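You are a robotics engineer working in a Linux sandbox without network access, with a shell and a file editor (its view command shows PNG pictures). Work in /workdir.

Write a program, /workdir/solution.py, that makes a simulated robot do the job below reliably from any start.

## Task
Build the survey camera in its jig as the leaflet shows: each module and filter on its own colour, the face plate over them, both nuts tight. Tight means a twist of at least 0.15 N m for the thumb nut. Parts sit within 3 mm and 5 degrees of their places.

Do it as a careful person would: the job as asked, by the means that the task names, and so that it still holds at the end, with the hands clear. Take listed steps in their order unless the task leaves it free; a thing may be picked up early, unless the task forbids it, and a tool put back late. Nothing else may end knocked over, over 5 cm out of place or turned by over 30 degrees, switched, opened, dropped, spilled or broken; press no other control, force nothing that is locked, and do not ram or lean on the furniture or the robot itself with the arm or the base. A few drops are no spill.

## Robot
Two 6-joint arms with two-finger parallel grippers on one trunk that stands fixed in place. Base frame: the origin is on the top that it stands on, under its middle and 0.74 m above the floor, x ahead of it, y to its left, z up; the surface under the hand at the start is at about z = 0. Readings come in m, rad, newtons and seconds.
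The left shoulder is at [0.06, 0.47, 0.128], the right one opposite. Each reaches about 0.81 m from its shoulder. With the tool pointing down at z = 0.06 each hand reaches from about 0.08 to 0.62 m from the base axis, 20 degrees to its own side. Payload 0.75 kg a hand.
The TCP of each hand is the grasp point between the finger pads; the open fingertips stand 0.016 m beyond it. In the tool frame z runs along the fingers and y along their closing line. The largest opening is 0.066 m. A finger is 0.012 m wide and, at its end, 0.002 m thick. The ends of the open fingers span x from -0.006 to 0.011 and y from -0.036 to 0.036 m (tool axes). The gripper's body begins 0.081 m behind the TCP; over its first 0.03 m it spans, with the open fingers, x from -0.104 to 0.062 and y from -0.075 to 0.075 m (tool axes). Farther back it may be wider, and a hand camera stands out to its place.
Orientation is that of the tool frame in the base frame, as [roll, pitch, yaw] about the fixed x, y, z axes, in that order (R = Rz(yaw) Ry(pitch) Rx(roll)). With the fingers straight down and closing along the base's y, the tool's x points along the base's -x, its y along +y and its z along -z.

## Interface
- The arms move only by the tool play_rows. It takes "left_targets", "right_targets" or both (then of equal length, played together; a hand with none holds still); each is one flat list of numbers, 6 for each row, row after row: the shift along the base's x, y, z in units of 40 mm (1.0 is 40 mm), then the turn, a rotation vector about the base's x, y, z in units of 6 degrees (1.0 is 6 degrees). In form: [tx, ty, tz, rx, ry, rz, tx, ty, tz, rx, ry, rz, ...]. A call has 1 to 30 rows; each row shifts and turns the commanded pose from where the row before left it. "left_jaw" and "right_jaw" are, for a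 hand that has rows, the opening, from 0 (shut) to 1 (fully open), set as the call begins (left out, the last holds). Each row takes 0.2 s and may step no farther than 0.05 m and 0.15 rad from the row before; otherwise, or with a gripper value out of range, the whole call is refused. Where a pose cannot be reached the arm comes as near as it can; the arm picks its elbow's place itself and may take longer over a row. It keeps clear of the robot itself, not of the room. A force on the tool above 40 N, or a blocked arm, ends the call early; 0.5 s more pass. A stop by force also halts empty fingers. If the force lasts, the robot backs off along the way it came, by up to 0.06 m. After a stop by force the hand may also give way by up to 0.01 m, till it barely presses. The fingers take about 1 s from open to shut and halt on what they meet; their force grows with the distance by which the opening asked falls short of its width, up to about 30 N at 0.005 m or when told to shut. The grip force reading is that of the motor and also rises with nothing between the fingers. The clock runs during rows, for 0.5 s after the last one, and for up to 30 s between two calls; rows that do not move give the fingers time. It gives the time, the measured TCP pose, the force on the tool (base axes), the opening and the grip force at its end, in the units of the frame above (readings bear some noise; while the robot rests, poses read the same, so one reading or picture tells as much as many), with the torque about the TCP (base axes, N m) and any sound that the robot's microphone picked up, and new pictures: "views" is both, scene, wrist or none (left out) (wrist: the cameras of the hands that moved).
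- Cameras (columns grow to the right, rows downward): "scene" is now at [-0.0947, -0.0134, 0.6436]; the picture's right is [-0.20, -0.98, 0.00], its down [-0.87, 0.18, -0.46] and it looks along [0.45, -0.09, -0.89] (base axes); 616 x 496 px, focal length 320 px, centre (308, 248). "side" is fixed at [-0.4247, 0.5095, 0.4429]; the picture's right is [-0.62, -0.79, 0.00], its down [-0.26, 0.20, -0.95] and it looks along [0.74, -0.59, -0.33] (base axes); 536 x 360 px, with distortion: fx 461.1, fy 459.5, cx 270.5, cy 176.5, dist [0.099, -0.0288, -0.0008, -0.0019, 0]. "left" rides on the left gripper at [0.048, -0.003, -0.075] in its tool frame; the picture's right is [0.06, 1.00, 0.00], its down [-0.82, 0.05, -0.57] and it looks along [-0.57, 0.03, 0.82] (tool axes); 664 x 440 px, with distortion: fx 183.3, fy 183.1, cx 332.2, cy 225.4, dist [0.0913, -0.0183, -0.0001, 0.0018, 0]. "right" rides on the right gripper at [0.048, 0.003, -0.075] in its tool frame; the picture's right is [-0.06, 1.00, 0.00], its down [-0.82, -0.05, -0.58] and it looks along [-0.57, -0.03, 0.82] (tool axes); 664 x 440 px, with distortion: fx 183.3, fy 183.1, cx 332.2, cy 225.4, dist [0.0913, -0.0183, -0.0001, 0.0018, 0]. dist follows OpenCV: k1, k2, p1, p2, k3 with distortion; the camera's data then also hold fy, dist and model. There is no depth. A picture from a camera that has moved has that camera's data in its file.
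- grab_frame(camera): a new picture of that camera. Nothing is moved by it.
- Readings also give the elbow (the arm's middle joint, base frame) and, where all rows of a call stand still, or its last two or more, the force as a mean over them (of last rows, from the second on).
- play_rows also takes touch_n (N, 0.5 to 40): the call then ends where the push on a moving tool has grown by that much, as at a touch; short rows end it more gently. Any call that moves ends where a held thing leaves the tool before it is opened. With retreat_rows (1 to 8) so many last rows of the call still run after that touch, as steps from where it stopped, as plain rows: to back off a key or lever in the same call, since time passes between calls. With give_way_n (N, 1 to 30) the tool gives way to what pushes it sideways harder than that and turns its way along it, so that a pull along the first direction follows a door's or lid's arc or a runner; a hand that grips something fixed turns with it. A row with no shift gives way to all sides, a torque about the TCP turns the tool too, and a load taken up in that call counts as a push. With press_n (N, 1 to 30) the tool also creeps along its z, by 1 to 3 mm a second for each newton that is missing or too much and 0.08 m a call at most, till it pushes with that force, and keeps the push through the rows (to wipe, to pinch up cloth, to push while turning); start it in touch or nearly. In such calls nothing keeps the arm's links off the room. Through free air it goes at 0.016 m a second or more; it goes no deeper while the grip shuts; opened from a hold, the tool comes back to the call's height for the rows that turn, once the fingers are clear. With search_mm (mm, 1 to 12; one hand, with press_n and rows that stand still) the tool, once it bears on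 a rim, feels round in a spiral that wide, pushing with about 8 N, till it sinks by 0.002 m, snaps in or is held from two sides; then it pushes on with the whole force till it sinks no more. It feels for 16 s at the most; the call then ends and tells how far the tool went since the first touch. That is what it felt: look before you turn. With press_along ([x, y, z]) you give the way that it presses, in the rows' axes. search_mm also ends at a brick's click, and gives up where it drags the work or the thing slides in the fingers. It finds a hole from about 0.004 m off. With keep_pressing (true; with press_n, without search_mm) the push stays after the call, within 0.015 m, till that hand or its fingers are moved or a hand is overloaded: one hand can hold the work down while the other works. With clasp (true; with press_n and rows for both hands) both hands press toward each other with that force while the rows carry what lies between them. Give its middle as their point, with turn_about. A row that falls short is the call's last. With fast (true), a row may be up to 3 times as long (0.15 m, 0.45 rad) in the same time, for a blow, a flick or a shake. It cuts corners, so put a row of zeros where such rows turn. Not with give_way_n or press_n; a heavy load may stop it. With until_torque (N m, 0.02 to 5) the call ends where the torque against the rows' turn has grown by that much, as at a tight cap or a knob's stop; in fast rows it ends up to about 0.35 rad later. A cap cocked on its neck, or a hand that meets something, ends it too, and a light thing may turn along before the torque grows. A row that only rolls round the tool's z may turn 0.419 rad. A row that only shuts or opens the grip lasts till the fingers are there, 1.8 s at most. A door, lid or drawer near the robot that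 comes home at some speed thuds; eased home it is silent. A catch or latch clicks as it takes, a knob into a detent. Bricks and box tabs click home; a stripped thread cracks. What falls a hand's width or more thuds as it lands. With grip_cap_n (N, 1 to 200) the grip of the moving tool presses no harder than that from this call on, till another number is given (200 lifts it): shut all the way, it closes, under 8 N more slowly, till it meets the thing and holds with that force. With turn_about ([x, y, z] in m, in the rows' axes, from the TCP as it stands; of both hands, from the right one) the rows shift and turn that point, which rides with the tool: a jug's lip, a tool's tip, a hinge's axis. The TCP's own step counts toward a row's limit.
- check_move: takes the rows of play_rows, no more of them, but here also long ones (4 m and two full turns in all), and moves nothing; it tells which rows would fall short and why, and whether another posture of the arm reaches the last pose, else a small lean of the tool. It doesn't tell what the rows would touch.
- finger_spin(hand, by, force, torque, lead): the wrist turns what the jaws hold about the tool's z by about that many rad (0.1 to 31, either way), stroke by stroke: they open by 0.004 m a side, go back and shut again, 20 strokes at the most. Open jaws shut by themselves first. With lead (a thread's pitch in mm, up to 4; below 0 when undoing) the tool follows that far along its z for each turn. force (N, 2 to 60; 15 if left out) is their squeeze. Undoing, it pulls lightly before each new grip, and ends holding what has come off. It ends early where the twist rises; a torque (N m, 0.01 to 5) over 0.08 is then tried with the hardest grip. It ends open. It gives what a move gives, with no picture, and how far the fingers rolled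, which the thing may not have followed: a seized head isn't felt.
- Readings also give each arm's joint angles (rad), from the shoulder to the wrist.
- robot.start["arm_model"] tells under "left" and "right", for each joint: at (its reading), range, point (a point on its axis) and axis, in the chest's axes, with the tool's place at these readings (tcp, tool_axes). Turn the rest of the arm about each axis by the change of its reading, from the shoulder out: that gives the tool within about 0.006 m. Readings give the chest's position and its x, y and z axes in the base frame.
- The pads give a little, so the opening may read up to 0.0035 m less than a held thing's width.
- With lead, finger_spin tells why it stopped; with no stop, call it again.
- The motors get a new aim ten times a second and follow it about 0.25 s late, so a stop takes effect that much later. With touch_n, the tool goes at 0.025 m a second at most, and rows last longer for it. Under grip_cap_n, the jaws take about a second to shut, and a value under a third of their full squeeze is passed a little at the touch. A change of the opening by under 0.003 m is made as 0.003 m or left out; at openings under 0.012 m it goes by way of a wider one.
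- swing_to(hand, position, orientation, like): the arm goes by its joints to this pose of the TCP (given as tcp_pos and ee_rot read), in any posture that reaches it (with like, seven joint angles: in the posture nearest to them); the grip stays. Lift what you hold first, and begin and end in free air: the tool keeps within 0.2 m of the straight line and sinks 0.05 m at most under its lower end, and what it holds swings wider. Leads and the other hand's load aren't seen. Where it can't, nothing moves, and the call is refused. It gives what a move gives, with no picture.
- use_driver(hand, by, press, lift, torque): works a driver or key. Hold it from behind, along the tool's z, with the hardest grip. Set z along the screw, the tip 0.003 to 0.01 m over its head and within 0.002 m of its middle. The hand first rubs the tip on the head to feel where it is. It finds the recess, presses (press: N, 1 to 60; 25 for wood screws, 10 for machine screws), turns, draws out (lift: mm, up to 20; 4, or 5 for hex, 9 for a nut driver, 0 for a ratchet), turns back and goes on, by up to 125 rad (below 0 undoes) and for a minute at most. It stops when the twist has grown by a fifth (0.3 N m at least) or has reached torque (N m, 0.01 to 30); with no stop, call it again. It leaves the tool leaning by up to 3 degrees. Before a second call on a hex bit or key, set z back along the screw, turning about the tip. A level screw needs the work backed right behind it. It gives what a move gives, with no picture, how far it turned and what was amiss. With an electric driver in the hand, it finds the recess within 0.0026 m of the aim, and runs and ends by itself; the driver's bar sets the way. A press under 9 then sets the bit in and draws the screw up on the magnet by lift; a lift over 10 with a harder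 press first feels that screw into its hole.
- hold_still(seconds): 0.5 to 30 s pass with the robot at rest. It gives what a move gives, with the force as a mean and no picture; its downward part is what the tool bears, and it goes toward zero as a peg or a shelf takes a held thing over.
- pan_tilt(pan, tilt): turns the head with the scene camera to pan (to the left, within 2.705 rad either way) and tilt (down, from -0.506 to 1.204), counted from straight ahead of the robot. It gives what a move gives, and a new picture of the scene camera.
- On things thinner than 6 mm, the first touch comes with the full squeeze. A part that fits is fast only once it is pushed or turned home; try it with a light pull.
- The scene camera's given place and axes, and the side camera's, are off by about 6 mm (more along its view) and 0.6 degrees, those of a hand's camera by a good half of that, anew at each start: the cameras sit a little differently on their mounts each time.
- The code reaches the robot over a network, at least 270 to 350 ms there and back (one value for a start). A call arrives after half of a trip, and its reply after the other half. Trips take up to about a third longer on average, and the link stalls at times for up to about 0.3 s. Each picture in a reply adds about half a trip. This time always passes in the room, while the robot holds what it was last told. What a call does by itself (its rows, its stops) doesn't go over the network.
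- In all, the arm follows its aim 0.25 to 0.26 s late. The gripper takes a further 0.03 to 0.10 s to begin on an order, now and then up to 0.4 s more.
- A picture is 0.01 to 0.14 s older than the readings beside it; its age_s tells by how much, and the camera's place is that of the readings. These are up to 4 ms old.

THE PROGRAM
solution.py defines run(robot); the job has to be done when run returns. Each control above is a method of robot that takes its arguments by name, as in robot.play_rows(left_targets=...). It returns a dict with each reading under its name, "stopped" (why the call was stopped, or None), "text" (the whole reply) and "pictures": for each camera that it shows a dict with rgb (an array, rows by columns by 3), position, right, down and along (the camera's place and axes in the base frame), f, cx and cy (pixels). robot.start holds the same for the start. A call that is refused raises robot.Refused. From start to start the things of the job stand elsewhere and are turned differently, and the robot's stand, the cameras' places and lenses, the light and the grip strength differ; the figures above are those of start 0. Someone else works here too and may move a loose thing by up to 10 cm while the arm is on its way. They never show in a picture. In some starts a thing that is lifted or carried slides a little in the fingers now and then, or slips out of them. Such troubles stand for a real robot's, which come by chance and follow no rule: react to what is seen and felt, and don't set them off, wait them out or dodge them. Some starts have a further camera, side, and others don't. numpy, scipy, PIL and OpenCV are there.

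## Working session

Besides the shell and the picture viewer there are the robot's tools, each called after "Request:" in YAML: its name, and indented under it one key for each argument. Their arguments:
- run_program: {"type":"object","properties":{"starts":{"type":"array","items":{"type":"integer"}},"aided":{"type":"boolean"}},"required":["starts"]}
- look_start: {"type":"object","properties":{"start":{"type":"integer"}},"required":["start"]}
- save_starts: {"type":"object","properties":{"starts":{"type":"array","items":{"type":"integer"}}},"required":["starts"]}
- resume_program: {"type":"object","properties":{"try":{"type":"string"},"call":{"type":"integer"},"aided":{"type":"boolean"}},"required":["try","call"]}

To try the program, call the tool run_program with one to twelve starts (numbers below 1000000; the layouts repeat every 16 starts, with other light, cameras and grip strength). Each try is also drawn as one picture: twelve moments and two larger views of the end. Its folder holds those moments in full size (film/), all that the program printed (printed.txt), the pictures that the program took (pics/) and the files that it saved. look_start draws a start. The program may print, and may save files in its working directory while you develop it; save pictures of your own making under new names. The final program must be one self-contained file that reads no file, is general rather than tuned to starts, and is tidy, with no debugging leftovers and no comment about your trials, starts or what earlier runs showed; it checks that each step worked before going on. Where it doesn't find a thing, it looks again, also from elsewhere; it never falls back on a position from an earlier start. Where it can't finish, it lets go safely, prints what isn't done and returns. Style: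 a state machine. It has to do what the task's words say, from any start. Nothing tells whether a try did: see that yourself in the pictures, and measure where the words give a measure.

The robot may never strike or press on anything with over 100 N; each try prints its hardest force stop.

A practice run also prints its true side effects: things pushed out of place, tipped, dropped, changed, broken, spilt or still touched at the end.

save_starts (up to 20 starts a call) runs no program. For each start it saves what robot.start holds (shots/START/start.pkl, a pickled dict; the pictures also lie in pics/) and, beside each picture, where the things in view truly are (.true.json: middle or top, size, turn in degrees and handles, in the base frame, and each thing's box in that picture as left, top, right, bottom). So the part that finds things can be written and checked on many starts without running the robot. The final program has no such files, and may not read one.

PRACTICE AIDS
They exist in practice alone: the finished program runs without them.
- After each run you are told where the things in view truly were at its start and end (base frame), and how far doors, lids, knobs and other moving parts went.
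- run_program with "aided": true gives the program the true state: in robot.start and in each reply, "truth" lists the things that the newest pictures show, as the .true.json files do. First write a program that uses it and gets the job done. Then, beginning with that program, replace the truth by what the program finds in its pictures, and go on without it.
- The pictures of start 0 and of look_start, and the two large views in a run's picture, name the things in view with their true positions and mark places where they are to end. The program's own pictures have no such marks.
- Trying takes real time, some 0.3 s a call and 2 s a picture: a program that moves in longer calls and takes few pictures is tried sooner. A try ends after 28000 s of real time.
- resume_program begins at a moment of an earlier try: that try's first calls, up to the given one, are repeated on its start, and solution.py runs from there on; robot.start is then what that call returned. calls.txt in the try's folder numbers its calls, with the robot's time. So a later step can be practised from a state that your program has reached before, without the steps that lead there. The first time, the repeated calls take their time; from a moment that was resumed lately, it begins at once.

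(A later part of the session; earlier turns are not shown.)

```bash
cd /workdir && cat src/f_arm* src/g_bench*
```

```text
# ----------------------------------------------------------------------------- the arms

JOINTS = [0, 1, 3, 4, 5, 6]          # the readings list a seventh, fixed joint
DOWN = np.diag([-1.0, 1.0, -1.0])
OPENING = 66 * MM
TIP = np.array([3.6, 0, 16]) * MM    # middle of the fingertips' end in the tool frame
PLAY = np.array([2, 18, 4, 1.5, 2.2, 2]) * 1e-3      # half of each joint's friction band, rad
WOUND = 2.85                         # a stroke of the wrist goes from this roll to its opposite
ENCODER = 0.5e-3                     # noise of a joint reading, rad
# Expected size of an arm's errors: joint zeros, sag per metre of lever, its stand, its camera's mount.
ERROR_SIZES = np.r_[[0.04] * 6, [0.025] * 6, [0.012, 0.012, 0.004, 0.005, 0.005, 0.01], [0.004] * 3, [0.007] * 3]


class Halted(Exception):
    """A move could not be made, or ended early."""


def twist_map(lever):
    """Carries a twist about one point over to a point that lies lever away from it."""
    matrix = np.eye(6)
    matrix[:3, 3:] = np.cross(np.eye(3), lever).T
    return matrix


def finger_edges(view, opening):
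    """The outline of the two fingertips, in the tool frame, as the hand's camera sees it."""
    points, normals = [], []
    for side in (-1, 1):
        front = np.array([8.65 * MM, side * opening / 2, TIP[2]])
        back = np.array([-1.45 * MM, side * opening / 2, TIP[2]])
        outer, inner = np.array([0.19, side * 0.485, -1]), np.array([-0.354, side * 0.099, -1])
        lines = ((0.8 * front + 0.2 * back, 0.2 * front + 0.8 * back, -side),
                 (front + side * MM * Y + outer * 3 * MM, front + side * MM * Y + outer * 22 * MM, side),
                 (back + inner * 2 * MM, back + inner * 25 * MM, -side))
        for a, b, sign in lines:
            along = unit(view.pixel(b) - view.pixel(a))
            points.append(np.linspace(a, b, 14))
            normals.append(np.tile(sign * np.array([along[1], -along[0]]), (14, 1)))
    count = 14 * len(points)
    return Edges(np.vstack(points), np.vstack(normals), np.full(count, "black"), np.full(count, ""))


class Chain:
    """The joints of one arm, and its errors as far as they are known."""

    def __init__(self, start, side):
        model = start["arm_model"][side]
        chest = Pose(start["chest position"], square_up(np.array(start["chest axes"]).T))
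        self.rest = np.array(model["at"])[JOINTS]
        self.limits = np.array(model["range"])[JOINTS]
        self.points = chest @ np.array(model["point"])[JOINTS]
        self.axes = unit(np.array(model["axis"])[JOINTS] @ chest.R.T)
        self.tool = chest @ Pose(model["tcp"], square_up(np.array(model["tool_axes"]).T))
        self.shoulder = self.points[1]
        self.errors = np.zeros(len(ERROR_SIZES))

    def nominal(self, q):
        """Tool pose and Jacobian as the robot itself reckons them."""
        link, points, axes = Pose(), [], []
        for point, axis, angle in zip(self.points, self.axes, q - self.rest):
            points.append(link @ point)
            axes.append(link.R @ axis)
            R = turn(axis * angle)
            link = link @ Pose(point - R @ point, R)
        tool = link @ self.tool
        return tool, np.vstack([np.cross(axes, tool.p - np.array(points)).T, np.array(axes).T])

    def actual(self, q):
        """Tool pose and Jacobian with the errors taken in."""
        lever = -self.nominal(q)[1][2]
        tool, jacobian = self.nominal(q + self.errors[:6] + self.errors[6:12] * lever)
        stand = Pose(self.shoulder).nudged(self.errors[12:18]) @ Pose(-self.shoulder)
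        return stand @ tool, jacobian

    @staticmethod
    def solve(forward, target, q):
        """Joint angles that bring forward to target, or None."""
        q = np.array(q, float)
        for _ in range(30):
            tool, jacobian = forward(q)
            miss = tool.twist_to(target)
            if np.abs(miss).max() < 2e-5:
                return q
            change = np.linalg.solve(jacobian.T @ jacobian + 1e-6 * np.eye(6), jacobian.T @ miss)
            q += change * min(1.0, 0.5 / np.abs(change).max())
        return None

    def reach(self, target):
        """Joint angles, elbow up and well inside their ranges, for a true tool pose; or None."""
        wrist = target.p - 0.2 * target.R[:, 2] - self.shoulder
        share = np.linalg.norm(wrist) / 0.606
        if not 0.27 < share < 0.99:
            return None
        heading = np.arctan2(wrist[1], wrist[0])
        bend = 2 * np.arccos(share)
        rise = np.arctan2(wrist[2], np.hypot(*wrist[:2]))
        q = np.array([heading * np.sign(self.axes[0, 2]), 1.37 - rise - bend / 2, bend + 0.2, 0, 1.3, 0])
        guess, jacobian = self.actual(q)
        q[5] = wrap(guess.yaw - target.yaw) * -np.sign(jacobian[5, 5])
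        q = self.solve(self.actual, target, q)
        if q is None:
            return None
        q[5] = wrap(q[5])
        return q if self.allows(q, 0.12) else None

    def allows(self, q, margin):
        inside = np.all(q > self.limits[:, 0] + margin) and np.all(q < self.limits[:, 1] - margin)
        return inside and q[2] > 0.36 + margin and q[4] > 0.18 + margin and abs(q[3]) < 1.42 - margin

    def glide(self, q, target):
        """Joint path along a straight line to target, rolling the way that the wrist allows; or None."""
        end = self.reach(target)
        if end is None:
            return None
        start, jacobian = self.actual(q)
        spin = np.sign(jacobian[5, [0, 5]]) @ (end - q)[[0, 5]]
        rest = turn_of(turn(-Z * spin) @ target.R @ start.R.T)
        spin += rest[2]
        rest = turn_of(turn(-Z * spin) @ target.R @ start.R.T)
        count = int(max(np.linalg.norm(target.p - start.p) / 0.03, (abs(spin) + np.linalg.norm(rest)) / 0.115)) + 1
        path = []
        for share in np.arange(1, count + 1) / count:
            pose = Pose(start.p + (target.p - start.p) * share, turn(Z * spin * share) @ turn(rest * share) @ start.R)
            last, q = q, self.solve(self.actual, pose, q)
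            if q is None or not self.allows(q, 0.02) or np.abs(q - last).max() > 0.5:
                return None
            path.append(q)
        return path


class Friction:
    """How far each joint trails its command: a steady sag, plus or minus the play of its friction."""

    def __init__(self):
        self.state = np.c_[np.zeros(6), PLAY]
        self.spread = np.array([np.diag([8e-3, 0.3 * play]) ** 2 for play in PLAY])

    def lag(self, way):
        return self.state[:, 0] + way * self.state[:, 1]

    def learn(self, way, went, lag):
        self.spread[:, 0, 0] += min(6e-3, 0.3e-3 + 0.02 * np.linalg.norm(went[:5])) ** 2
        self.spread[:, 1, 1] += (0.03 * PLAY) ** 2
        surprise = lag - self.lag(way)
        for j in np.flatnonzero((way * went > 1.5e-3) | (way * surprise > 0)):
            slope = np.array([1, way[j]])
            noise = min(5e-3, 1e-3 + 0.015 * abs(went[j]))
            gain = self.spread[j] @ slope / (slope @ self.spread[j] @ slope + noise ** 2)
            self.state[j] += gain * surprise[j]
            self.spread[j] -= np.outer(gain, slope @ self.spread[j])
        self.state = np.c_[np.clip(self.state[:, 0], -0.06, 0.06), np.clip(self.state[:, 1], 0.2 * PLAY, 2.5 * PLAY)]


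class Arm:
    """One arm: its readings, its camera, and moves that allow for the friction of its joints."""

    def __init__(self, robot, side):
        self.robot, self.side = robot, side
        self.chain = Chain(robot.start, side)
        self.read(robot.start)
        self.aim = self.q.copy()                 # the joints' command
        self.friction = Friction()
        self.sense = np.sign(self.chain.nominal(self.q)[1][5, 5])      # the wrists mirror each other
        given = View(robot.start["pictures"].get(side) or robot.grab_frame(camera=side)["pictures"][side])
        self.given_mount = self.chain.nominal(self.q)[0].inv @ given.pose
        self.sightings = []                      # (joints, camera pose, information) from the housing
        self.finger_fit = None

    # readings and calibration

    def read(self, reply):
        self.reply = reply
        q = np.array(reply[self.side + "_joint angles"])[JOINTS]
        told = Pose(reply[self.side + "_tcp_pos"], Rotation.from_euler("xyz", reply[self.side + "_ee_rot"]).as_matrix())
        tool, jacobian = self.chain.nominal(q)
        weight = np.array([3.0] * 3 + [1.0] * 3)
        scaled = jacobian * weight[:, None]
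        self.q = q + np.linalg.solve(scaled.T @ scaled + 0.3 * np.eye(6), scaled.T @ (weight * tool.twist_to(told)))
        self.width = reply[self.side + "_grip_width"]
        self.twist = reply[self.side + "_torque"][2]

    @property
    def tool(self):
        return self.chain.actual(self.q)[0]

    @property
    def stroke(self):
        """How far the wrist can still turn clockwise."""
        return WOUND + self.sense * self.aim[5]

    @property
    def mount(self):
        return self.given_mount.nudged(self.chain.errors[18:])

    @property
    def fingers(self):
        return finger_shape(self.width), self.tool

    def look(self):
        self.play([self.aim], views="wrist")
        return View(self.reply["pictures"][self.side], self.tool @ self.mount)

    def sight_fingers(self, pictures):
        """Finds where the camera sits on the hand from pictures of the open fingers."""
        view = View(self.reply["pictures"][self.side], self.mount)
        view.rgb = np.median(pictures, 0).astype(np.float32)
        edges = finger_edges(view, self.width)
        start = slide_search(view, edges, Pose(), 10 * MM, stride=MM)[0]
        found = fit(view, edges, start, [0.005] * 3 + [0.01] * 3, prior=Pose(), reaches=(6, 4, 3, 2, 1.5))
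        if found.share > 0.6:
            carry = np.linalg.inv(twist_map(view.pose.p - found.pose.p))
            self.finger_fit = (found.pose.inv @ view.pose, carry.T @ found.information @ carry)
        return found.share > 0.6

    def sight_housing(self, view, found, housing):
        """Takes a fit of the housing as a measurement of the camera's pose."""
        camera = housing @ found.pose.inv @ view.pose
        carry = np.linalg.inv(twist_map(view.pose.p - found.pose.p))
        self.sightings.append((self.q.copy(), camera, carry.T @ found.information @ carry))
        self.calibrate()

    def calibrate(self):
        chain = self.chain
        for _ in range(3):
            normal = np.diag(ERROR_SIZES ** -2.0)
            pull = -normal @ chain.errors
            for q, seen, information in self.sightings:
                tool, jacobian = chain.actual(q)
                camera = tool @ self.mount
                joints = twist_map(camera.p - tool.p) @ jacobian
                slopes = np.hstack([joints, joints * -jacobian[2], twist_map(camera.p - chain.shoulder),
                                    np.kron(np.eye(2), tool.R)])
                scatter = joints @ joints.T * (1.5 * ENCODER) ** 2 + np.diag([0.1 * MM] * 3 + [1e-3] * 3) ** 2
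                weight = information @ np.linalg.inv(np.eye(6) + scatter @ information)
                normal += slopes.T @ weight @ slopes
                pull += slopes.T @ weight @ camera.twist_to(seen)
            if self.finger_fit:
                seen, information = self.finger_fit
                normal[18:, 18:] += information
                pull[18:] += information @ self.mount.twist_to(seen)
            chain.errors = chain.errors + np.linalg.solve(normal, pull)

    # moves

    def play(self, aims, jaw=None, **options):
        """Runs the joints' command through a list of aims, one row each."""
        poses = [self.chain.nominal(q)[0] for q in [self.aim, *aims]]
        scale = np.array([0.04] * 3 + [6 * DEG] * 3)
        rows = [a.twist_to(b) / scale for a, b in zip(poses, poses[1:])]
        if jaw is not None:
            options[self.side + "_jaw"] = float(np.clip(jaw / OPENING, 0, 1))
        for first in range(0, len(rows), 30):
            options[self.side + "_targets"] = np.ravel(rows[first:first + 30]).tolist()
            self.read(self.robot.play_rows(**options))
            if self.reply["stopped"]:
                self.aim = self.q + self.friction.lag(0)
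                raise Halted(self.reply["stopped"])
            self.aim = np.array(aims[first:first + 30][-1])

    def grip(self, jaw):
        self.play([self.aim] * 2, jaw)

    def roll(self, angle, step, **options):
        """Turns the last joint alone, counter-clockwise as seen from above."""
        count = max(1, int(np.ceil(abs(angle) / step - 1e-6)))
        self.play([self.aim + np.eye(6)[5] * self.sense * angle * (k + 1) / count for k in range(count)], **options)

    def unwind(self, step=0.4):
        self.roll(2 * WOUND - self.stroke, step)

    def wind(self, angle, step):
        """Turns what the fingers hold clockwise; True if the twist rose and ended the turn."""
        try:
            self.roll(-angle, step, until_torque=0.1)
        except Halted as stop:
            if "torque" not in str(stop):
                raise
            return True
        return False

    def anchor(self):
        """Makes the robot's command and the aim kept here agree again."""
        pose = self.chain.nominal(self.aim)[0]
        self.read(self.robot.swing_to(hand=self.side, position=pose.p.tolist(), like=np.insert(self.q, 2, 0).tolist(),
                                      orientation=Rotation.from_matrix(pose.R).as_euler("xyz").tolist()))

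    def follow(self, path, jaw=None, learn=True):
        """Leads the joints along a path of wanted readings, each pulled through its friction band."""
        before, aims, last = self.q.copy(), [], self.aim
        way = np.zeros(6)
        for a, b in zip([before, *path], path):
            way = np.where(np.abs(b - a) > 0.4e-3, np.sign(b - a), way)
            goal = b + self.friction.lag(way)
            step = self.chain.nominal(last)[0].twist_to(self.chain.nominal(goal)[0])
            count = int(np.ceil(max(np.linalg.norm(step[:3]) / 0.035, np.linalg.norm(step[3:]) / 0.13, 1e-6)))
            aims += [last + (goal - last) * (k + 1) / count for k in range(count)]
            last = goal
        self.play(aims + [last] * 3 + [path[-1] + self.friction.lag(0)], jaw)
        if np.abs(self.q - path[-1]).max() > 0.07:
            self.aim = self.q + self.friction.lag(0)
            raise Halted("the arm fell short")
        if learn:
            self.friction.learn(way, self.q - before, last - self.q)

    def line(self, target, jaw=None, gently=False):
        """A straight move of the tool to a true pose; a gentle one is slow and may end in touch."""
        start, path, q = self.tool, [], self.q
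        twist = start.twist_to(target)
        count = int(np.ceil(max(np.linalg.norm(twist[:3]) / (0.003 if gently else 0.02), np.linalg.norm(twist[3:]) / 0.12, 1e-6)))
        for k in range(count):
            q = Chain.solve(self.chain.actual, start.nudged(twist * (k + 1) / count), q)
            if q is None:
                raise Halted("out of reach")
            path.append(q)
        self.follow(path, jaw, learn=not gently)

    def settle(self, target, tolerance, point=TIP, tries=4):
        """Corrects the tool until a point that rides with it is at its place."""
        for _ in range(tries):
            tool = self.tool
            miss = target @ point - tool @ point
            if max(np.hypot(*miss[:2]), abs(miss[2]) / 2, np.linalg.norm(tool.twist_to(target)[3:]) * 0.04) < tolerance:
                return
            self.line(target)


# ----------------------------------------------------------------------------- what is where, and how to get at it

TRAVEL = 0.108                       # height of the TCP on its way
TILTS = np.array([0, 12, -12, 24, -24, 34]) * DEG
Stance = namedtuple("Stance", "cost tool")
Plan = namedtuple("Plan", "cost arm tool")


def stance(x, y, z, yaw=0.0, tilt=0.0):
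    """A tool pose with the fingers down, tilted away from the camera's side."""
    return Pose((x, y, z), turn(Z * yaw) @ turn(-Y * tilt) @ DOWN)


def upright(tool):
    return stance(*tool.p, tool.yaw - np.pi)


def raised(tool):
    return Pose((*tool.p[:2], TRAVEL), tool.R)


def twins(kind, pose):
    """All poses in which a part looks the same."""
    return [pose @ Pose.flat(0, 0, 0, yaw) for yaw in np.arange(0, 2 * np.pi - 0.01, kind.period)]


def grasps(kind, tilt):
    """Tool poses in the frame of an upright part, apart from its symmetry."""
    for yaw in (0, np.pi / 2) if kind is PLATE else (0,):
        R = stance(0, 0, 0, yaw, tilt).R
        lowest = min((R @ (TIP + X * side * 5 * MM - kind.pad))[2] for side in (-1, 1))
        yield Pose(Z * (kind.tips - lowest) - R @ kind.pad, R)


class Part:
    """A part of the camera. Its pose is None while it is lost, and rough until a hand's camera has seen it."""

    def __init__(self, kind, paint):
        self.kind, self.paint, self.shape = kind, paint, kind.shape(paint)
        self.pose, self.rough = None, True
        self.place = None                        # pose in the housing's frame, once it is built in

    def __str__(self):
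        return f"{self.paint} {self.kind.name}"


class Bench:
    """The things on the table, and the ways in which the arms can work among them."""

    def __init__(self, arms):
        self.arms = arms
        self.parts = [Part(kind, colour) for kind in (MODULE, FILTER) for colour in COLOURS]
        self.parts += [Part(PLATE, "black"), Part(NUT, "gold"), Part(NUT, "gold")]
        self.home = self.housing = self.frames = self.leaflet = self.bare = None
        self.shunned = []                        # tool poses at which something did not work

    # the state of the table

    def loose(self, kind=None):
        return [part for part in self.parts if part.place is None and kind in (None, part.kind)]

    def built(self, kind=None):
        return [part for part in self.parts if part.place is not None and kind in (None, part.kind)]

    def work(self, but=None):
        """The housing and what is built into it, as (shape, pose)."""
        inside = [(part.shape, self.housing @ part.place) for part in self.built() if part is not but]
        return [(housing_shape(self.frames), self.housing), *inside]

    def fixtures(self):
        tall = [(MAST, Pose())] + [(ARM_BASE, Pose.flat(*arm.chain.shoulder[:2])) for arm in self.arms]
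        return tall + ([(LEAFLET, self.leaflet @ Pose(R=turn(Y * LEAFLET_LEAN)))] if self.leaflet else [])

    def around(self, point, but=None, radius=0.2):
        """The low things near a point."""
        things = [(part.shape, part.pose) for part in self.loose() if part.pose and part is not but]
        things += [(JIG, self.home), *self.work(but)]
        return [(shape, pose) for shape, pose in things if np.linalg.norm((pose.p - point)[:2]) < radius]

    def seat(self, part):
        """Where a part belongs, in the housing's frame; for a nut, the tip of its stud."""
        if part.kind is MODULE:
            return Pose.flat(*PITCH * np.array(CORNERS[self.frames.index(part.paint)]), SEAT)
        if part.kind is FILTER:
            return Pose(self.module_under(part).place.p + Z * BODY)
        if part.kind is PLATE:
            return Pose.flat(0, 0, POST_TOP, np.pi / 2)
        studs = [Pose.flat(0, side * STUD, STUD_TOP) for side in (-1, 1)]
        free = [stud for stud in studs if all(stud.p[1] * nut.place.p[1] < 0 for nut in self.built(NUT))]
        return min(free, key=lambda stud: (self.housing @ stud).p[1])

    def module_under(self, part):
        return next(module for module in self.built(MODULE) if module.paint == part.paint)

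    def take_stock(self, survey):
        """Notes the things that a survey shows; parts that are still where they were keep their poses."""
        if self.home is None:
            self.home, self.frames = survey.housing() or (None, None)
            self.housing = self.home
            if self.home is None:
                return
        self.leaflet = self.leaflet or survey.leaflet()
        known = [(JIG + [block("", 0.106, 0.106, 0, RIM + 3 * MM)], self.home), *self.work()]
        spots = np.dstack([GROUND, np.zeros(GROUND.shape[:2])])
        allowed = within_work(GROUND) & ~footprint(JIG, (self.home.inv @ spots)[..., :2])
        if self.leaflet:
            sheet = [block("", 0.3, LEAFLET_WIDTH + 0.02, 0, 2 * MM, 0.15)]
            known.append((sheet, self.leaflet))
            allowed &= ~footprint(sheet, (self.leaflet.inv @ spots)[..., :2])
        if self.bare is None:
            self.bare = allowed & (survey.from_above(survey.strange, 0, 1) < 0.6)
        for plate in self.loose(PLATE):
            self.match([plate], [survey.plate(allowed)])
            known += [(plate.shape, plate.pose)] if plate.pose else []
        patches = {paint: survey.patches(paint, known) for paint in (*COLOURS, "gold")}
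        patches["gold"] = [patch for patch in patches["gold"]
                           if all(np.linalg.norm(patch.place - red.place) > 20 * MM for red in patches["red"])]
        for paint, found in patches.items():
            parts = [part for part in self.loose() if part.paint == paint]
            self.match(parts, [Pose(patch.place) for patch in sorted(found[:len(parts)], key=lambda patch: patch.dark)])

    @staticmethod
    def match(parts, poses):
        poses, strays = [pose for pose in poses if pose], []
        for part in parts:
            near = [pose for pose in poses if part.pose and np.linalg.norm((pose.p - part.pose.p)[:2]) < 30 * MM]
            if near:
                poses.remove(min(near, key=lambda pose: np.linalg.norm(pose.p - part.pose.p)))
            else:
                strays.append(part)
        for part, pose in zip(sorted(strays, key=lambda part: part.pose is not None), poses):
            part.pose, part.rough = pose, True

    def free_spots(self, kind, near, but):
        """Flat poses on bare table with room for a part and the fingers, the nearest first."""
        size = 0.095 if kind is PLATE else 0.04
        room = ndimage.distance_transform_edt(self.bare) * CELL
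        spots = np.array([(*spot, 0.01) for spot in GROUND[::5, ::5][room[::5, ::5] > size]]).reshape(-1, 3)
        tried = []
        for spot in spots[np.argsort(np.linalg.norm(spots[:, :2] - near[:2], axis=1))]:
            if all(np.linalg.norm(spot - other) > 0.04 for other in tried):
                if clearance(spot[None], self.around(spot, but) + self.fixtures()) > size:
                    tried.append(spot)
                    yield Pose.flat(*spot[:2])

    # planning

    def rate(self, arm, tool, opening, low):
        """The cost of coming down to a tool pose; infinite where it is out of reach or has no room."""
        postures = [arm.chain.reach(tool)]
        postures.append(None if postures[0] is None else arm.chain.reach(raised(tool)))
        if postures[1] is None:
            return np.inf
        fingers, body = hand_points(opening)
        tall = min(clearance(pose @ np.vstack([fingers, body]), self.fixtures()) for pose in (tool, raised(tool)))
        room = min(tall - 6 * MM, clearance(tool @ fingers, low), clearance(tool @ body, [*low, (TABLE, Pose())]) - 6 * MM)
        if room < 2 * MM:
            return np.inf
        cramped = max(0, 1 - room / (16 * MM)) * 4
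        stretched = sum(max(0, 0.95 - q[2]) + max(0, 0.7 - q[4]) + max(0, abs(q[3]) - 0.5) for q in postures) * 2
        wound = max(0, abs(postures[0][5]) - 2.5) * 2
        shunned = sum(np.linalg.norm(tool.p - other.p) < 0.04 and abs(wrap(tool.yaw - other.yaw)) < 40 * DEG for other in self.shunned)
        return cramped + stretched + wound + 0.1 * abs(postures[0][5] - arm.q[5]) + 2 * shunned

    def best_stance(self, arm, part, pose, grasp, in_work=False):
        """The best way for an arm to hold a part at a pose, be it on the table or in the work."""
        low = [] if in_work else self.around(pose.p, part)
        best = Stance(np.inf, None)
        for twin in twins(part.kind, pose)[::1 + (part.kind.period < 30 * DEG)]:
            tool = twin @ grasp
            cost = self.rate(arm, tool, part.kind.opening, low)
            if in_work:
                cost += 0.3 * unit((tool.p - self.housing.p)[:2]) @ tool.R[:2, 0]
            if cost < best.cost:
                best = Stance(cost, tool)
        return best

    def cheapest(self, part, pose, goals, in_work, current):
        """The best arm and grasp that take a part from a pose to one of some goals."""
        best = Plan(np.inf, None, None)
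        for tilt in TILTS[:1] if part.kind is NUT and in_work else TILTS:
            for arm in sorted(self.arms, key=lambda arm: arm is not current):
                for grasp in grasps(part.kind, tilt):
                    cost = abs(tilt) / (12 * DEG) + 0.5 * (tilt < 0) + 0.7 * (arm is not current)
                    if cost < best.cost:
                        pick = self.best_stance(arm, part, pose, grasp)
                        cost += pick.cost
                    if cost < best.cost:
                        cost += min((self.best_stance(arm, part, goal, grasp, in_work).cost for goal in goals), default=np.inf)
                    if cost < best.cost:
                        best = Plan(cost, arm, pick.tool)
        return best

    def way_stations(self, part, near, count):
        """Free spots on the table from which a part can go straight to its seat."""
        seat = [self.housing @ self.seat(part)]
        spots = itertools.islice(self.free_spots(part.kind, near, part), 30)
        return itertools.islice((spot for spot in spots if self.cheapest(part, spot, seat, True, None).cost < 4), count)

    def plan(self, part, current):
        """How to pick a part up: for its seat, or else for a spot from which the other arm takes it on."""
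        direct = self.cheapest(part, part.pose, [self.housing @ self.seat(part)], True, current)
        if direct.cost < 6:
            return direct
        relay = self.cheapest(part, part.pose, list(self.way_stations(part, self.housing.p * (0.6, 0, 0), 4)), False, current)
        return relay if relay.cost + 4 < direct.cost else direct

    def vantages(self, arm):
        """Tool poses from which a hand's camera sees the housing from several sides."""
        away = unit((self.home.p - arm.chain.shoulder) * (1, 1, 0))
        side = np.sign(arm.chain.shoulder[1])
        for swing, tilt in ((-95, 0), (-25, 0), (10, 22), (50, 0), (105, 0)):
            yaw = np.arctan2(away[1], away[0]) + side * swing * DEG
            ahead = turn(Z * yaw) @ X * (0.025 if tilt == 0 else -0.02)
            tools = (stance(*(self.home.p + ahead - away * back)[:2], TRAVEL, yaw, tilt * DEG) for back in np.arange(0, 0.2, 0.02))
            yield from itertools.islice((tool for tool in tools if self.rate(arm, tool, OPENING, []) < 1.5), 1)

    def route(self, arm, target, load):
        """A joint path to a tool pose that keeps the hand and its load off the tall things; or None."""
        points = np.vstack([*hand_points(OPENING), load])
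        start, fixtures = arm.tool, self.fixtures()
        wanted = min(25 * MM, *(clearance(pose @ points, fixtures) - 3 * MM for pose in (start, target)))
        side = np.sign(arm.chain.shoulder[1])
        hubs = [np.array([x, side * y, TRAVEL]) for x, y in ((0.26, 0.2), (0.26, 0.08), (0.3, 0.35), (0.18, 0.2))]
        hubs.sort(key=lambda hub: np.linalg.norm(hub - start.p) + np.linalg.norm(hub - target.p))
        choices = [[]] + [[Pose(hub, R) for R in turns] for turns in ([start.R, target.R], [start.R], [target.R]) for hub in hubs]
        best = (0, None)
        for stops in choices:
            path = [arm.q]
            for stop in [*stops, target]:
                leg = path and arm.chain.glide(path[-1], stop)
                path = leg and path + leg
            room = min(clearance(arm.chain.actual(q)[0] @ points, fixtures) for q in path) if path else -1
            if room > best[0]:
                best = (room, path[1:])
            if path and room >= wanted:
                return path[1:]
        return best[1]
```

```bash
cd /workdir && cat src/h_job*
```

```text
# ----------------------------------------------------------------------------- the job

FIRST_TURN = 1.6                     # rad
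QUICK_TURN = 34                      # so much turning cannot yet bring a nut to its seat
MOST_TURN = 70
LEAD = 0.8 * MM / (2 * np.pi)        # of the thread, per rad
SEATED_TWIST = 0.11                  # readings in N m; they include the friction of the wrist
ENOUGH_TWIST = 0.21
FULL_TWIST = 0.3
MOST_VISITS = 12                     # of one state for one part
GAZES = ((0, 1.1), (0.35, 1.15), (-0.35, 1.15), (0, 0.9))
LOOKOUTS = ((0.26, 0.05), (0.36, 0.25), (0.12, 0.2), (0.36, 0.5))
CLOSE = (5, 4, 3, 2, 1.5, 1.5)       # pixels searched across each edge, round by round
FIRM_HOLD = (MM, 0.6 * MM, 1.2 * MM, 0.012, 0.02, 0.015)     # how far a held part may shift and turn, in the tool's axes
LOOSE_HOLD = (4 * MM, MM, 5 * MM, 0.02, 0.1, 0.02)


def along(pose, spread):
    """The covariance of a spread that is given in the axes of a pose."""
    root = np.kron(np.eye(2), pose.R) * spread
    return root @ root.T


def trusted(found, count=15):
    return found.share > 0.55 and found.count >= count


class Job:
    """The state machine. Each state is a method that does one step, checks it and returns the next state."""

    def __init__(self, robot):
        self.robot = robot
        self.arms = [Arm(robot, side) for side in ("left", "right")]
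        self.bench = Bench(self.arms)
        self.arm = self.arms[0]                  # the arm at work; the other one is parked
        self.part = None                         # the part being built in
        self.held = None                         # its pose in the tool frame while it is held
        self.goal = None                         # its seat in the housing's frame, turned to suit the hand
        self.turned = 0.0                        # how far the nut has been turned on its stud
        self.visits = Counter()
        self.trouble = ""

    def run(self, state):
        while state:
            self.visits[state] += 1
            if self.visits[state] > MOST_VISITS * (2 if state in (self.regrip, self.screw) else 1):
                self.trouble = f"'{state.__name__}' was tried too often"
                state = self.give_up
            try:
                state = state()
            except (Halted, self.robot.Refused) as stop:
                self.trouble = str(stop)
                state = self.recover

    # moves

    def rise(self):
        if self.arm.tool.p[2] < TRAVEL - 10 * MM:
            self.arm.line(raised(self.arm.tool))

    def travel(self, target, jaw=None):
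        self.rise()
        load = self.held @ wire(self.part.shape, Z, 0.02)[0] if self.held else np.zeros((0, 3))
        path = self.bench.route(self.arm, target, load)
        if path is None:
            raise Halted("no free way for the hand")
        self.arm.follow(path, jaw)

    def park(self):
        rest = stance(0.3, self.arm.chain.shoulder[1], 0.22)
        if np.linalg.norm(self.arm.tool.p - rest.p) > 0.05:
            self.travel(rest)

    def use(self, arm):
        if arm is not self.arm:
            self.park()
            self.arm = arm

    def over(self, height):
        """The tool pose that holds the part at a height above its seat."""
        return (self.bench.housing @ self.goal).moved(Z * height) @ self.held.inv

    def align(self, height):
        """Brings the held part to a height above its seat by eye; False if the hold is no longer good."""
        for _ in range(3):
            self.arm.line(self.over(height))
            self.arm.settle(self.over(height), 0.6 * MM, self.held.p, tries=2)
            if not self.sight_load():
                return False
            if np.hypot(*self.offset().p[:2]) < 1.1 * MM:
                break
        return True

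    # looking

    def offset(self):
        """The held part's pose, counted from its seat."""
        return (self.bench.housing @ self.goal).inv @ self.arm.tool @ self.held

    def sight_work(self, view, hidden):
        """Updates the housing's pose, from its frames or from the face plate that covers them."""
        bench = self.bench
        plate = next(iter(bench.built(PLATE)), None)
        place = plate.place if plate else Pose()
        shape = plate.shape if plate else bench.work()[0][0]
        others = (bench.work(plate) if plate else bench.work()[1:]) + [self.arm.fingers, *hidden]
        found = fit(view, shape, bench.housing @ place, [2 * MM] * 3 + [0.004, 0.004, 0.015], others,
                    prior=bench.home @ place, reaches=CLOSE)
        if trusted(found, 60):
            bench.housing = found.pose @ place.inv
        return trusted(found, 60)

    def sight_held(self, view):
        """Updates the part's pose in the hand; False if it is gone or about to go."""
        kind, tool = self.part.kind, self.arm.tool
        if self.arm.width < kind.width / 2:
            return False
        shape, before, others = self.part.shape, tool @ self.held, self.bench.work() + [self.arm.fingers]
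        firm = FIRM_HOLD * np.repeat([1, 0.2 if kind is NUT else 1], 3)
        found = fit(view, shape, before, along(tool, firm), others, reaches=(3, 2, 1.5, 1.5))
        if found.share < 0.75 or np.linalg.norm(found.pose.p - before.p) > 2 * MM:
            start = slide_search(view, shape, before, 13 * MM, others, stride=MM, axes=tool.R.T[::2])[0]
            slid = [fit(view, shape, pose, along(tool, LOOSE_HOLD), others, prior=before, reaches=CLOSE) for pose in (before, start)]
            found = max([found._replace(share=found.share + 0.05), *slid], key=lambda found: found.share * found.count ** 0.5)
        if not trusted(found):
            return False
        self.held = tool.inv @ found.pose
        pad, tip = self.held.inv @ np.array([kind.pad, TIP])
        return tip[2] < kind.top - 3 * MM and np.hypot(*pad[:2]) < (3 * MM if kind is NUT else kind.width / 4 + 2 * MM)

    def sight_load(self):
        """Looks at the held part and the work under it."""
        view = self.arm.look()
        good = self.sight_held(view)
        self.sight_work(view, [(self.part.shape, self.arm.tool @ self.held)])
        return good

    def sight_loose(self, view, part, radius):
        """The fit of a part near where it is thought to lie, and how well it shows; or None and 0."""
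        yaws = {MODULE: np.arange(-40, 41, 10), PLATE: (-4, 0, 4)}.get(part.kind, (0,)) if radius > 20 * MM else (0,)
        others = [self.arm.fingers, *self.bench.work()]
        start, score = slide_search(view, part.shape, part.pose, radius, others, np.array(yaws) * DEG)
        found = fit(view, part.shape, start, [0.01, 0.01, 0.0007, 0.01, 0.01, 0.15], others,
                    prior=Pose(start.p * (1, 1, 0), start.R), reaches=CLOSE)
        if score < 0.2 or found.share < 0.6 or not trusted(found):
            return None, 0
        return Pose.flat(*found.pose.p, found.pose.yaw), score * found.share

    def views_of_seat(self):
        """Views of the part's seat, with the housing's pose updated: from where the hand is, then from other sides."""
        arm, bench = self.arm, self.bench
        for swing in (0, 60, -120, 150, -60):
            if swing:
                tool = stance(*(bench.housing @ self.goal.p)[:2], TRAVEL, arm.tool.yaw - np.pi + swing * DEG)
                if bench.rate(arm, tool, OPENING, []) == np.inf:
                    continue
                self.travel(tool)
            view = arm.look()
            self.sight_work(view, [(self.part.shape, bench.housing @ self.goal)])
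            yield view

    def sight_nut(self):
        """The nut's pose counted from the tip of its stud, or None if it is not there."""
        for view in self.views_of_seat():
            stud = self.bench.housing @ self.goal
            guess = stud.moved(-Z * min(MM + LEAD * self.turned, 6 * MM))
            found = fit(view, self.part.shape, guess, [2 * MM, 2 * MM, MM] + [0.003] * 3,
                        self.bench.work() + [self.arm.fingers], reaches=CLOSE)
            if trusted(found):
                return stud.inv @ found.pose
        return None

    # states: getting ready

    def begin(self):
        """Takes both arms out of the head camera's view."""
        for self.arm in self.arms:
            self.arm.anchor()
            self.arm.line(stance(0.3, self.arm.chain.shoulder[1], 0.22), OPENING)
        return self.survey

    def survey(self):
        """Finds the housing, the leaflet and the parts with the head camera."""
        for pan, tilt in GAZES:
            self.bench.take_stock(Survey(View(self.robot.pan_tilt(pan=pan, tilt=tilt)["pictures"]["scene"])))
            if self.bench.leaflet and all(part.pose for part in self.bench.parts):
                break
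        if self.bench.home is None:
            self.trouble = "the housing was not found"
            return self.give_up
        return self.calibrate

    def calibrate(self):
        """Measures the errors of each arm from pictures of the housing and of its own fingers."""
        bench = self.bench
        shape = bench.work()[0][0]
        for arm in self.arms[::-1]:
            self.use(arm)
            pictures = []
            for tool in bench.vantages(arm):
                self.travel(tool, OPENING)
                view = arm.look()
                pictures.append(view.rgb)
                radius, yaws = (21 * MM, (0,)) if arm.sightings else (48 * MM, (-6, -3, 0, 3, 6))
                start = slide_search(view, shape, bench.home, radius, [arm.fingers], np.array(yaws) * DEG, 3 * MM)[0]
                found = fit(view, shape, start, [0.02] * 3 + [0.1] * 3, [arm.fingers], reaches=(7, *CLOSE))
                if found.share > 0.7 and found.count > 150:
                    arm.sight_housing(view, found, bench.home)
            if len(arm.sightings) < 4 or not arm.sight_fingers(pictures):
                return self.calibrate
            arm.calibrate()
        return self.choose

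    # states: fetching a part

    def choose(self):
        """Takes the next part in the leaflet's order: modules, filters, face plate, nuts."""
        self.visits.clear()
        self.bench.shunned, self.turned = [], 0.0
        left = self.bench.loose()
        if not left:
            return self.finish
        kind = left[0].kind
        side = 1 if kind is NUT else -np.sign(self.arm.chain.shoulder[1])
        self.part = min(self.bench.loose(kind), key=lambda part: side * part.pose.p[1] if part.pose else np.inf)
        return self.approach

    def approach(self):
        """Takes a hand over the part and finds it, and its neighbours, in that hand's picture."""
        bench, part = self.bench, self.part
        plan = part.pose and bench.plan(part, self.arm)
        if not plan or not plan.arm:
            return self.search
        self.use(plan.arm)
        self.travel(raised(plan.tool), part.kind.opening)
        view = self.arm.look()
        pose, merit = self.sight_loose(view, part, 36 * MM)
        for other in bench.loose():
            if other is not part and other.pose and other.rough and np.linalg.norm(other.pose.p - part.pose.p) < 0.11:
                other.pose = self.sight_loose(view, other, 24 * MM)[0] or other.pose
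        if pose is None:
            bench.shunned.append(plan.tool)
            return self.search
        part.pose, part.rough = pose, False
        return self.grasp

    def search(self):
        """Looks for the part anew: with the head camera, then from the hands."""
        part, bench = self.part, self.bench
        part.pose = None
        self.park()
        for pan, tilt in GAZES[:3]:
            bench.take_stock(Survey(View(self.robot.pan_tilt(pan=pan, tilt=tilt)["pictures"]["scene"])))
            if part.pose:
                return self.approach
        for arm in self.arms:
            self.use(arm)
            for x, y in LOOKOUTS:
                self.travel(stance(x, y * np.sign(arm.chain.shoulder[1]), 0.17), OPENING)
                bench.take_stock(Survey(arm.look(), [arm.fingers]))
                if part.pose:
                    return self.approach
        self.trouble = f"the {part} was not found"
        return self.give_up

    def grasp(self):
        """Looks at the part from close by, takes it and lifts it."""
        part, kind = self.part, self.part.kind
        plan = self.bench.plan(part, self.arm)
        if not plan.arm:
            self.trouble = f"no hand can get at the {part}"
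            return self.give_up
        self.use(plan.arm)
        arm, grasp = self.arm, part.pose.inv @ plan.tool
        self.travel(raised(plan.tool), kind.opening)
        arm.line(plan.tool.moved(Z * 42 * MM))
        pose = self.sight_loose(arm.look(), part, 12 * MM)[0]
        if pose is None:
            return self.approach
        part.pose = pose
        arm.line((pose @ grasp).moved(Z * 5 * MM))
        arm.line(pose @ grasp)
        arm.settle(pose @ grasp, MM, tries=2)
        if np.linalg.norm(arm.tool.p - (pose @ grasp).p) < 3.5 * MM:
            arm.grip(0)
        if not kind.width - 3 * MM < arm.width < kind.width + 9 * MM:
            self.bench.shunned.append(plan.tool)
            arm.grip(kind.opening)
            return self.approach
        self.held = arm.tool.inv @ pose
        self.held.p[1] = 0
        self.rise()
        return self.carry

    def carry(self):
        """Checks the hold and takes the part over its seat."""
        bench, part = self.bench, self.part
        if not self.sight_held(self.arm.look()):
            return self.put_down
        best = bench.best_stance(self.arm, part, bench.housing @ bench.seat(part), self.held.inv, True)
        if best.tool is None or (part.kind is NUT and np.arccos(-self.held.R[2, 2]) > 6 * DEG):
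            return self.put_down
        self.goal = bench.housing.inv @ best.tool @ self.held
        self.travel(raised(best.tool))
        return self.start_thread if part.kind is NUT else self.seat

    def put_down(self):
        """Sets the part on bare table, for a new hold or for the other arm."""
        arm, bench, part = self.arm, self.bench, self.part
        if arm.width < part.kind.width / 2:
            self.held = None
            return self.search
        spots = itertools.chain(bench.way_stations(part, arm.tool.p, 1), bench.way_stations(part, bench.housing.p * (0.6, 0, 0), 6),
                      itertools.islice(bench.free_spots(part.kind, arm.tool.p, part), 30))
        tool = next((best.tool for best in (bench.best_stance(arm, part, spot, self.held.inv) for spot in spots) if best.tool), None)
        if tool is None:
            raise Halted("no room to put the part down")
        spot = tool @ self.held
        self.travel(raised(tool))
        arm.line(spot.moved(Z * 20 * MM) @ self.held.inv)
        self.sight_held(arm.look())
        arm.line(spot.moved(Z * 6 * MM) @ self.held.inv)
        arm.line(spot.moved(-Z * MM) @ self.held.inv, gently=True)
        arm.grip(part.kind.opening)
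        self.held, part.pose = None, spot
        self.rise()
        return self.approach

    # states: building it in

    def seat(self):
        """Lines the part up over its seat, lowers it in and lets go."""
        arm, bench, part, kind = self.arm, self.bench, self.part, self.part.kind
        arm.line(self.over(kind.entry + (27 * MM if kind is FILTER else 12 * MM)))
        view = arm.look()
        if not self.sight_held(view):
            return self.put_down
        hidden = [(part.shape, arm.tool @ self.held)]
        self.sight_work(view, hidden)
        if kind is FILTER:
            module = bench.module_under(part)
            found = fit(view, module.shape, bench.housing @ module.place, [MM, MM, 0.3 * MM, 0.004, 0.004, 0.03],
                        bench.work(module) + hidden + [arm.fingers])
            if trusted(found):
                module.place.p[:2] = self.goal.p[:2] = (bench.housing.inv @ found.pose.p)[:2]
        if not self.align(kind.entry + 4 * MM):
            return self.put_down
        depth = -2 * MM
        if kind is MODULE:
            depth = max(depth, bench.housing.p[2] + RIM + 2.5 * MM - (self.over(0) @ TIP)[2])
        arm.line(self.over(depth), gently=True)
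        self.sight_load()
        if self.offset().p[2] > kind.entry - 3 * MM or self.offset().lean > 12 * DEG:
            return self.seat
        arm.grip(kind.release)
        self.held = None
        self.rise()
        return self.inspect

    def inspect(self):
        """Checks that the part sits at its seat."""
        bench, part, kind = self.bench, self.part, self.part.kind
        spread, reaches = ([MM] * 3 + [0.02] * 3, (2.5, 1.5, 1.5)) if kind is FILTER else ([2 * MM] * 3 + [0.06] * 3, CLOSE)
        for view in self.views_of_seat():
            seat = bench.housing @ self.goal
            found = fit(view, part.shape, seat, spread, bench.work() + [self.arm.fingers], reaches=reaches)
            off = seat.inv @ found.pose
            if trusted(found) and np.linalg.norm(off.p) < 3 * MM and off.lean < (2 if kind is PLATE else 5) * DEG:
                if kind is PLATE:
                    bench.housing = found.pose @ self.goal.inv
                part.place = self.goal @ Pose.flat(*off.p[:2], 0, off.yaw) if kind is MODULE else self.goal
                return self.choose
        return self.search

    def start_thread(self):
        """Sets the nut on the tip of its stud and gives it a first turn."""
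        arm = self.arm
        arm.unwind()
        self.goal = Pose(self.goal.p, self.bench.housing.R.T @ upright(arm.tool).R @ self.held.R)
        arm.line(self.over(14 * MM))
        if not self.sight_load() or not self.align(4 * MM):
            return self.put_down
        arm.line(self.over(-3.5 * MM), gently=True)
        self.sight_load()
        if np.hypot(*self.offset().p[:2]) < 1.6 * MM and self.offset().p[2] < 2 * MM:
            self.turned = FIRST_TURN
            arm.wind(FIRST_TURN, 0.1)
            return self.regrip
        arm.line(self.over(14 * MM))
        return self.start_thread

    def regrip(self):
        """Lets go of the nut on its stud, winds the wrist back and takes the nut again, on the wrist's axis."""
        arm, bench = self.arm, self.bench
        arm.grip(NUT.opening)
        self.held = None
        arm.unwind()
        nut = self.sight_nut()
        if nut is None:
            self.turned = 0.0
            return self.search
        around = Pose(bench.housing @ self.goal @ (nut.p * (0.5, 0.5, 1)) + Z * (5 * MM + TIP[2]), upright(arm.tool).R)
        if arm.tool.p[2] > around.p[2] + 15 * MM:
            arm.line(raised(around))
            arm.line(around)
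            return self.regrip
        arm.settle(around, MM, Z * 4 * MM, tries=3)
        arm.grip(0)
        return self.screw if arm.width > NUT.width - 3 * MM else self.regrip

    def screw(self):
        """Turns the nut as far as the wrist goes; slowly, and feeling for it, where its seat may be near."""
        arm = self.arm
        while arm.stroke > 0.1:
            quick, before = QUICK_TURN - self.turned > 0.6, arm.stroke
            resisted = arm.wind(min(before, QUICK_TURN - self.turned if quick else 0.6), 0.35 if quick else 0.1)
            self.turned += before - arm.stroke
            if resisted or arm.twist > SEATED_TWIST:
                return self.tighten
        if self.turned > MOST_TURN:
            self.trouble = "a nut does not come to its seat"
            return self.give_up
        return self.regrip

    def tighten(self):
        """Turns on in small steps until the twist is well over what is asked, then lets go."""
        arm, twists = self.arm, []
        while len(twists) < 11 and sum(twists[-3:]) < 3 * FULL_TWIST:
            arm.roll(-0.02, 0.02)
            twists.append(arm.twist)
            if len(twists) >= 4 and np.mean(twists[-3:]) < SEATED_TWIST:
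                return self.screw
        if np.mean(twists[-4:]) < ENOUGH_TWIST:
            return self.regrip
        arm.grip(NUT.opening)
        self.rise()
        nut = self.sight_nut()
        if nut is None or nut.p[2] > -3 * MM:
            self.trouble = "a nut is stuck above the face plate"
            return self.give_up
        self.part.place = self.goal.moved(Z * nut.p[2])
        return self.choose

    # states: ending

    def recover(self):
        """Gets clear after a move that ended early."""
        arm = self.arm
        if self.bench.home is None:
            return self.survey
        if self.held and arm.width < self.part.kind.width / 2:
            self.held = None
        if self.turned or not self.held and arm.width > 10 * MM:
            self.held = None
            arm.grip(arm.width + 10 * MM)
        arm.line(Pose((*arm.tool.p[:2], max(TRAVEL, arm.tool.p[2])), arm.tool.R))
        arm.anchor()
        if self.part is None:
            return self.calibrate
        return self.regrip if self.turned else self.carry if self.held else self.search

    def finish(self):
        self.park()
        print("The survey camera is built and both nuts are tight.")

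    def give_up(self):
        """Lets go safely, gets clear and tells what is left."""
        print(f"Stopped: {self.trouble}. Not done:", ", ".join(map(str, self.bench.loose())))
        try:
            if self.held:
                self.put_down()
            self.park()
        except (Halted, self.robot.Refused) as stop:
            print(f"The {self.arm.side} hand could not get clear: {stop}")


def run(robot):
    job = Job(robot)
    job.run(job.begin)
```

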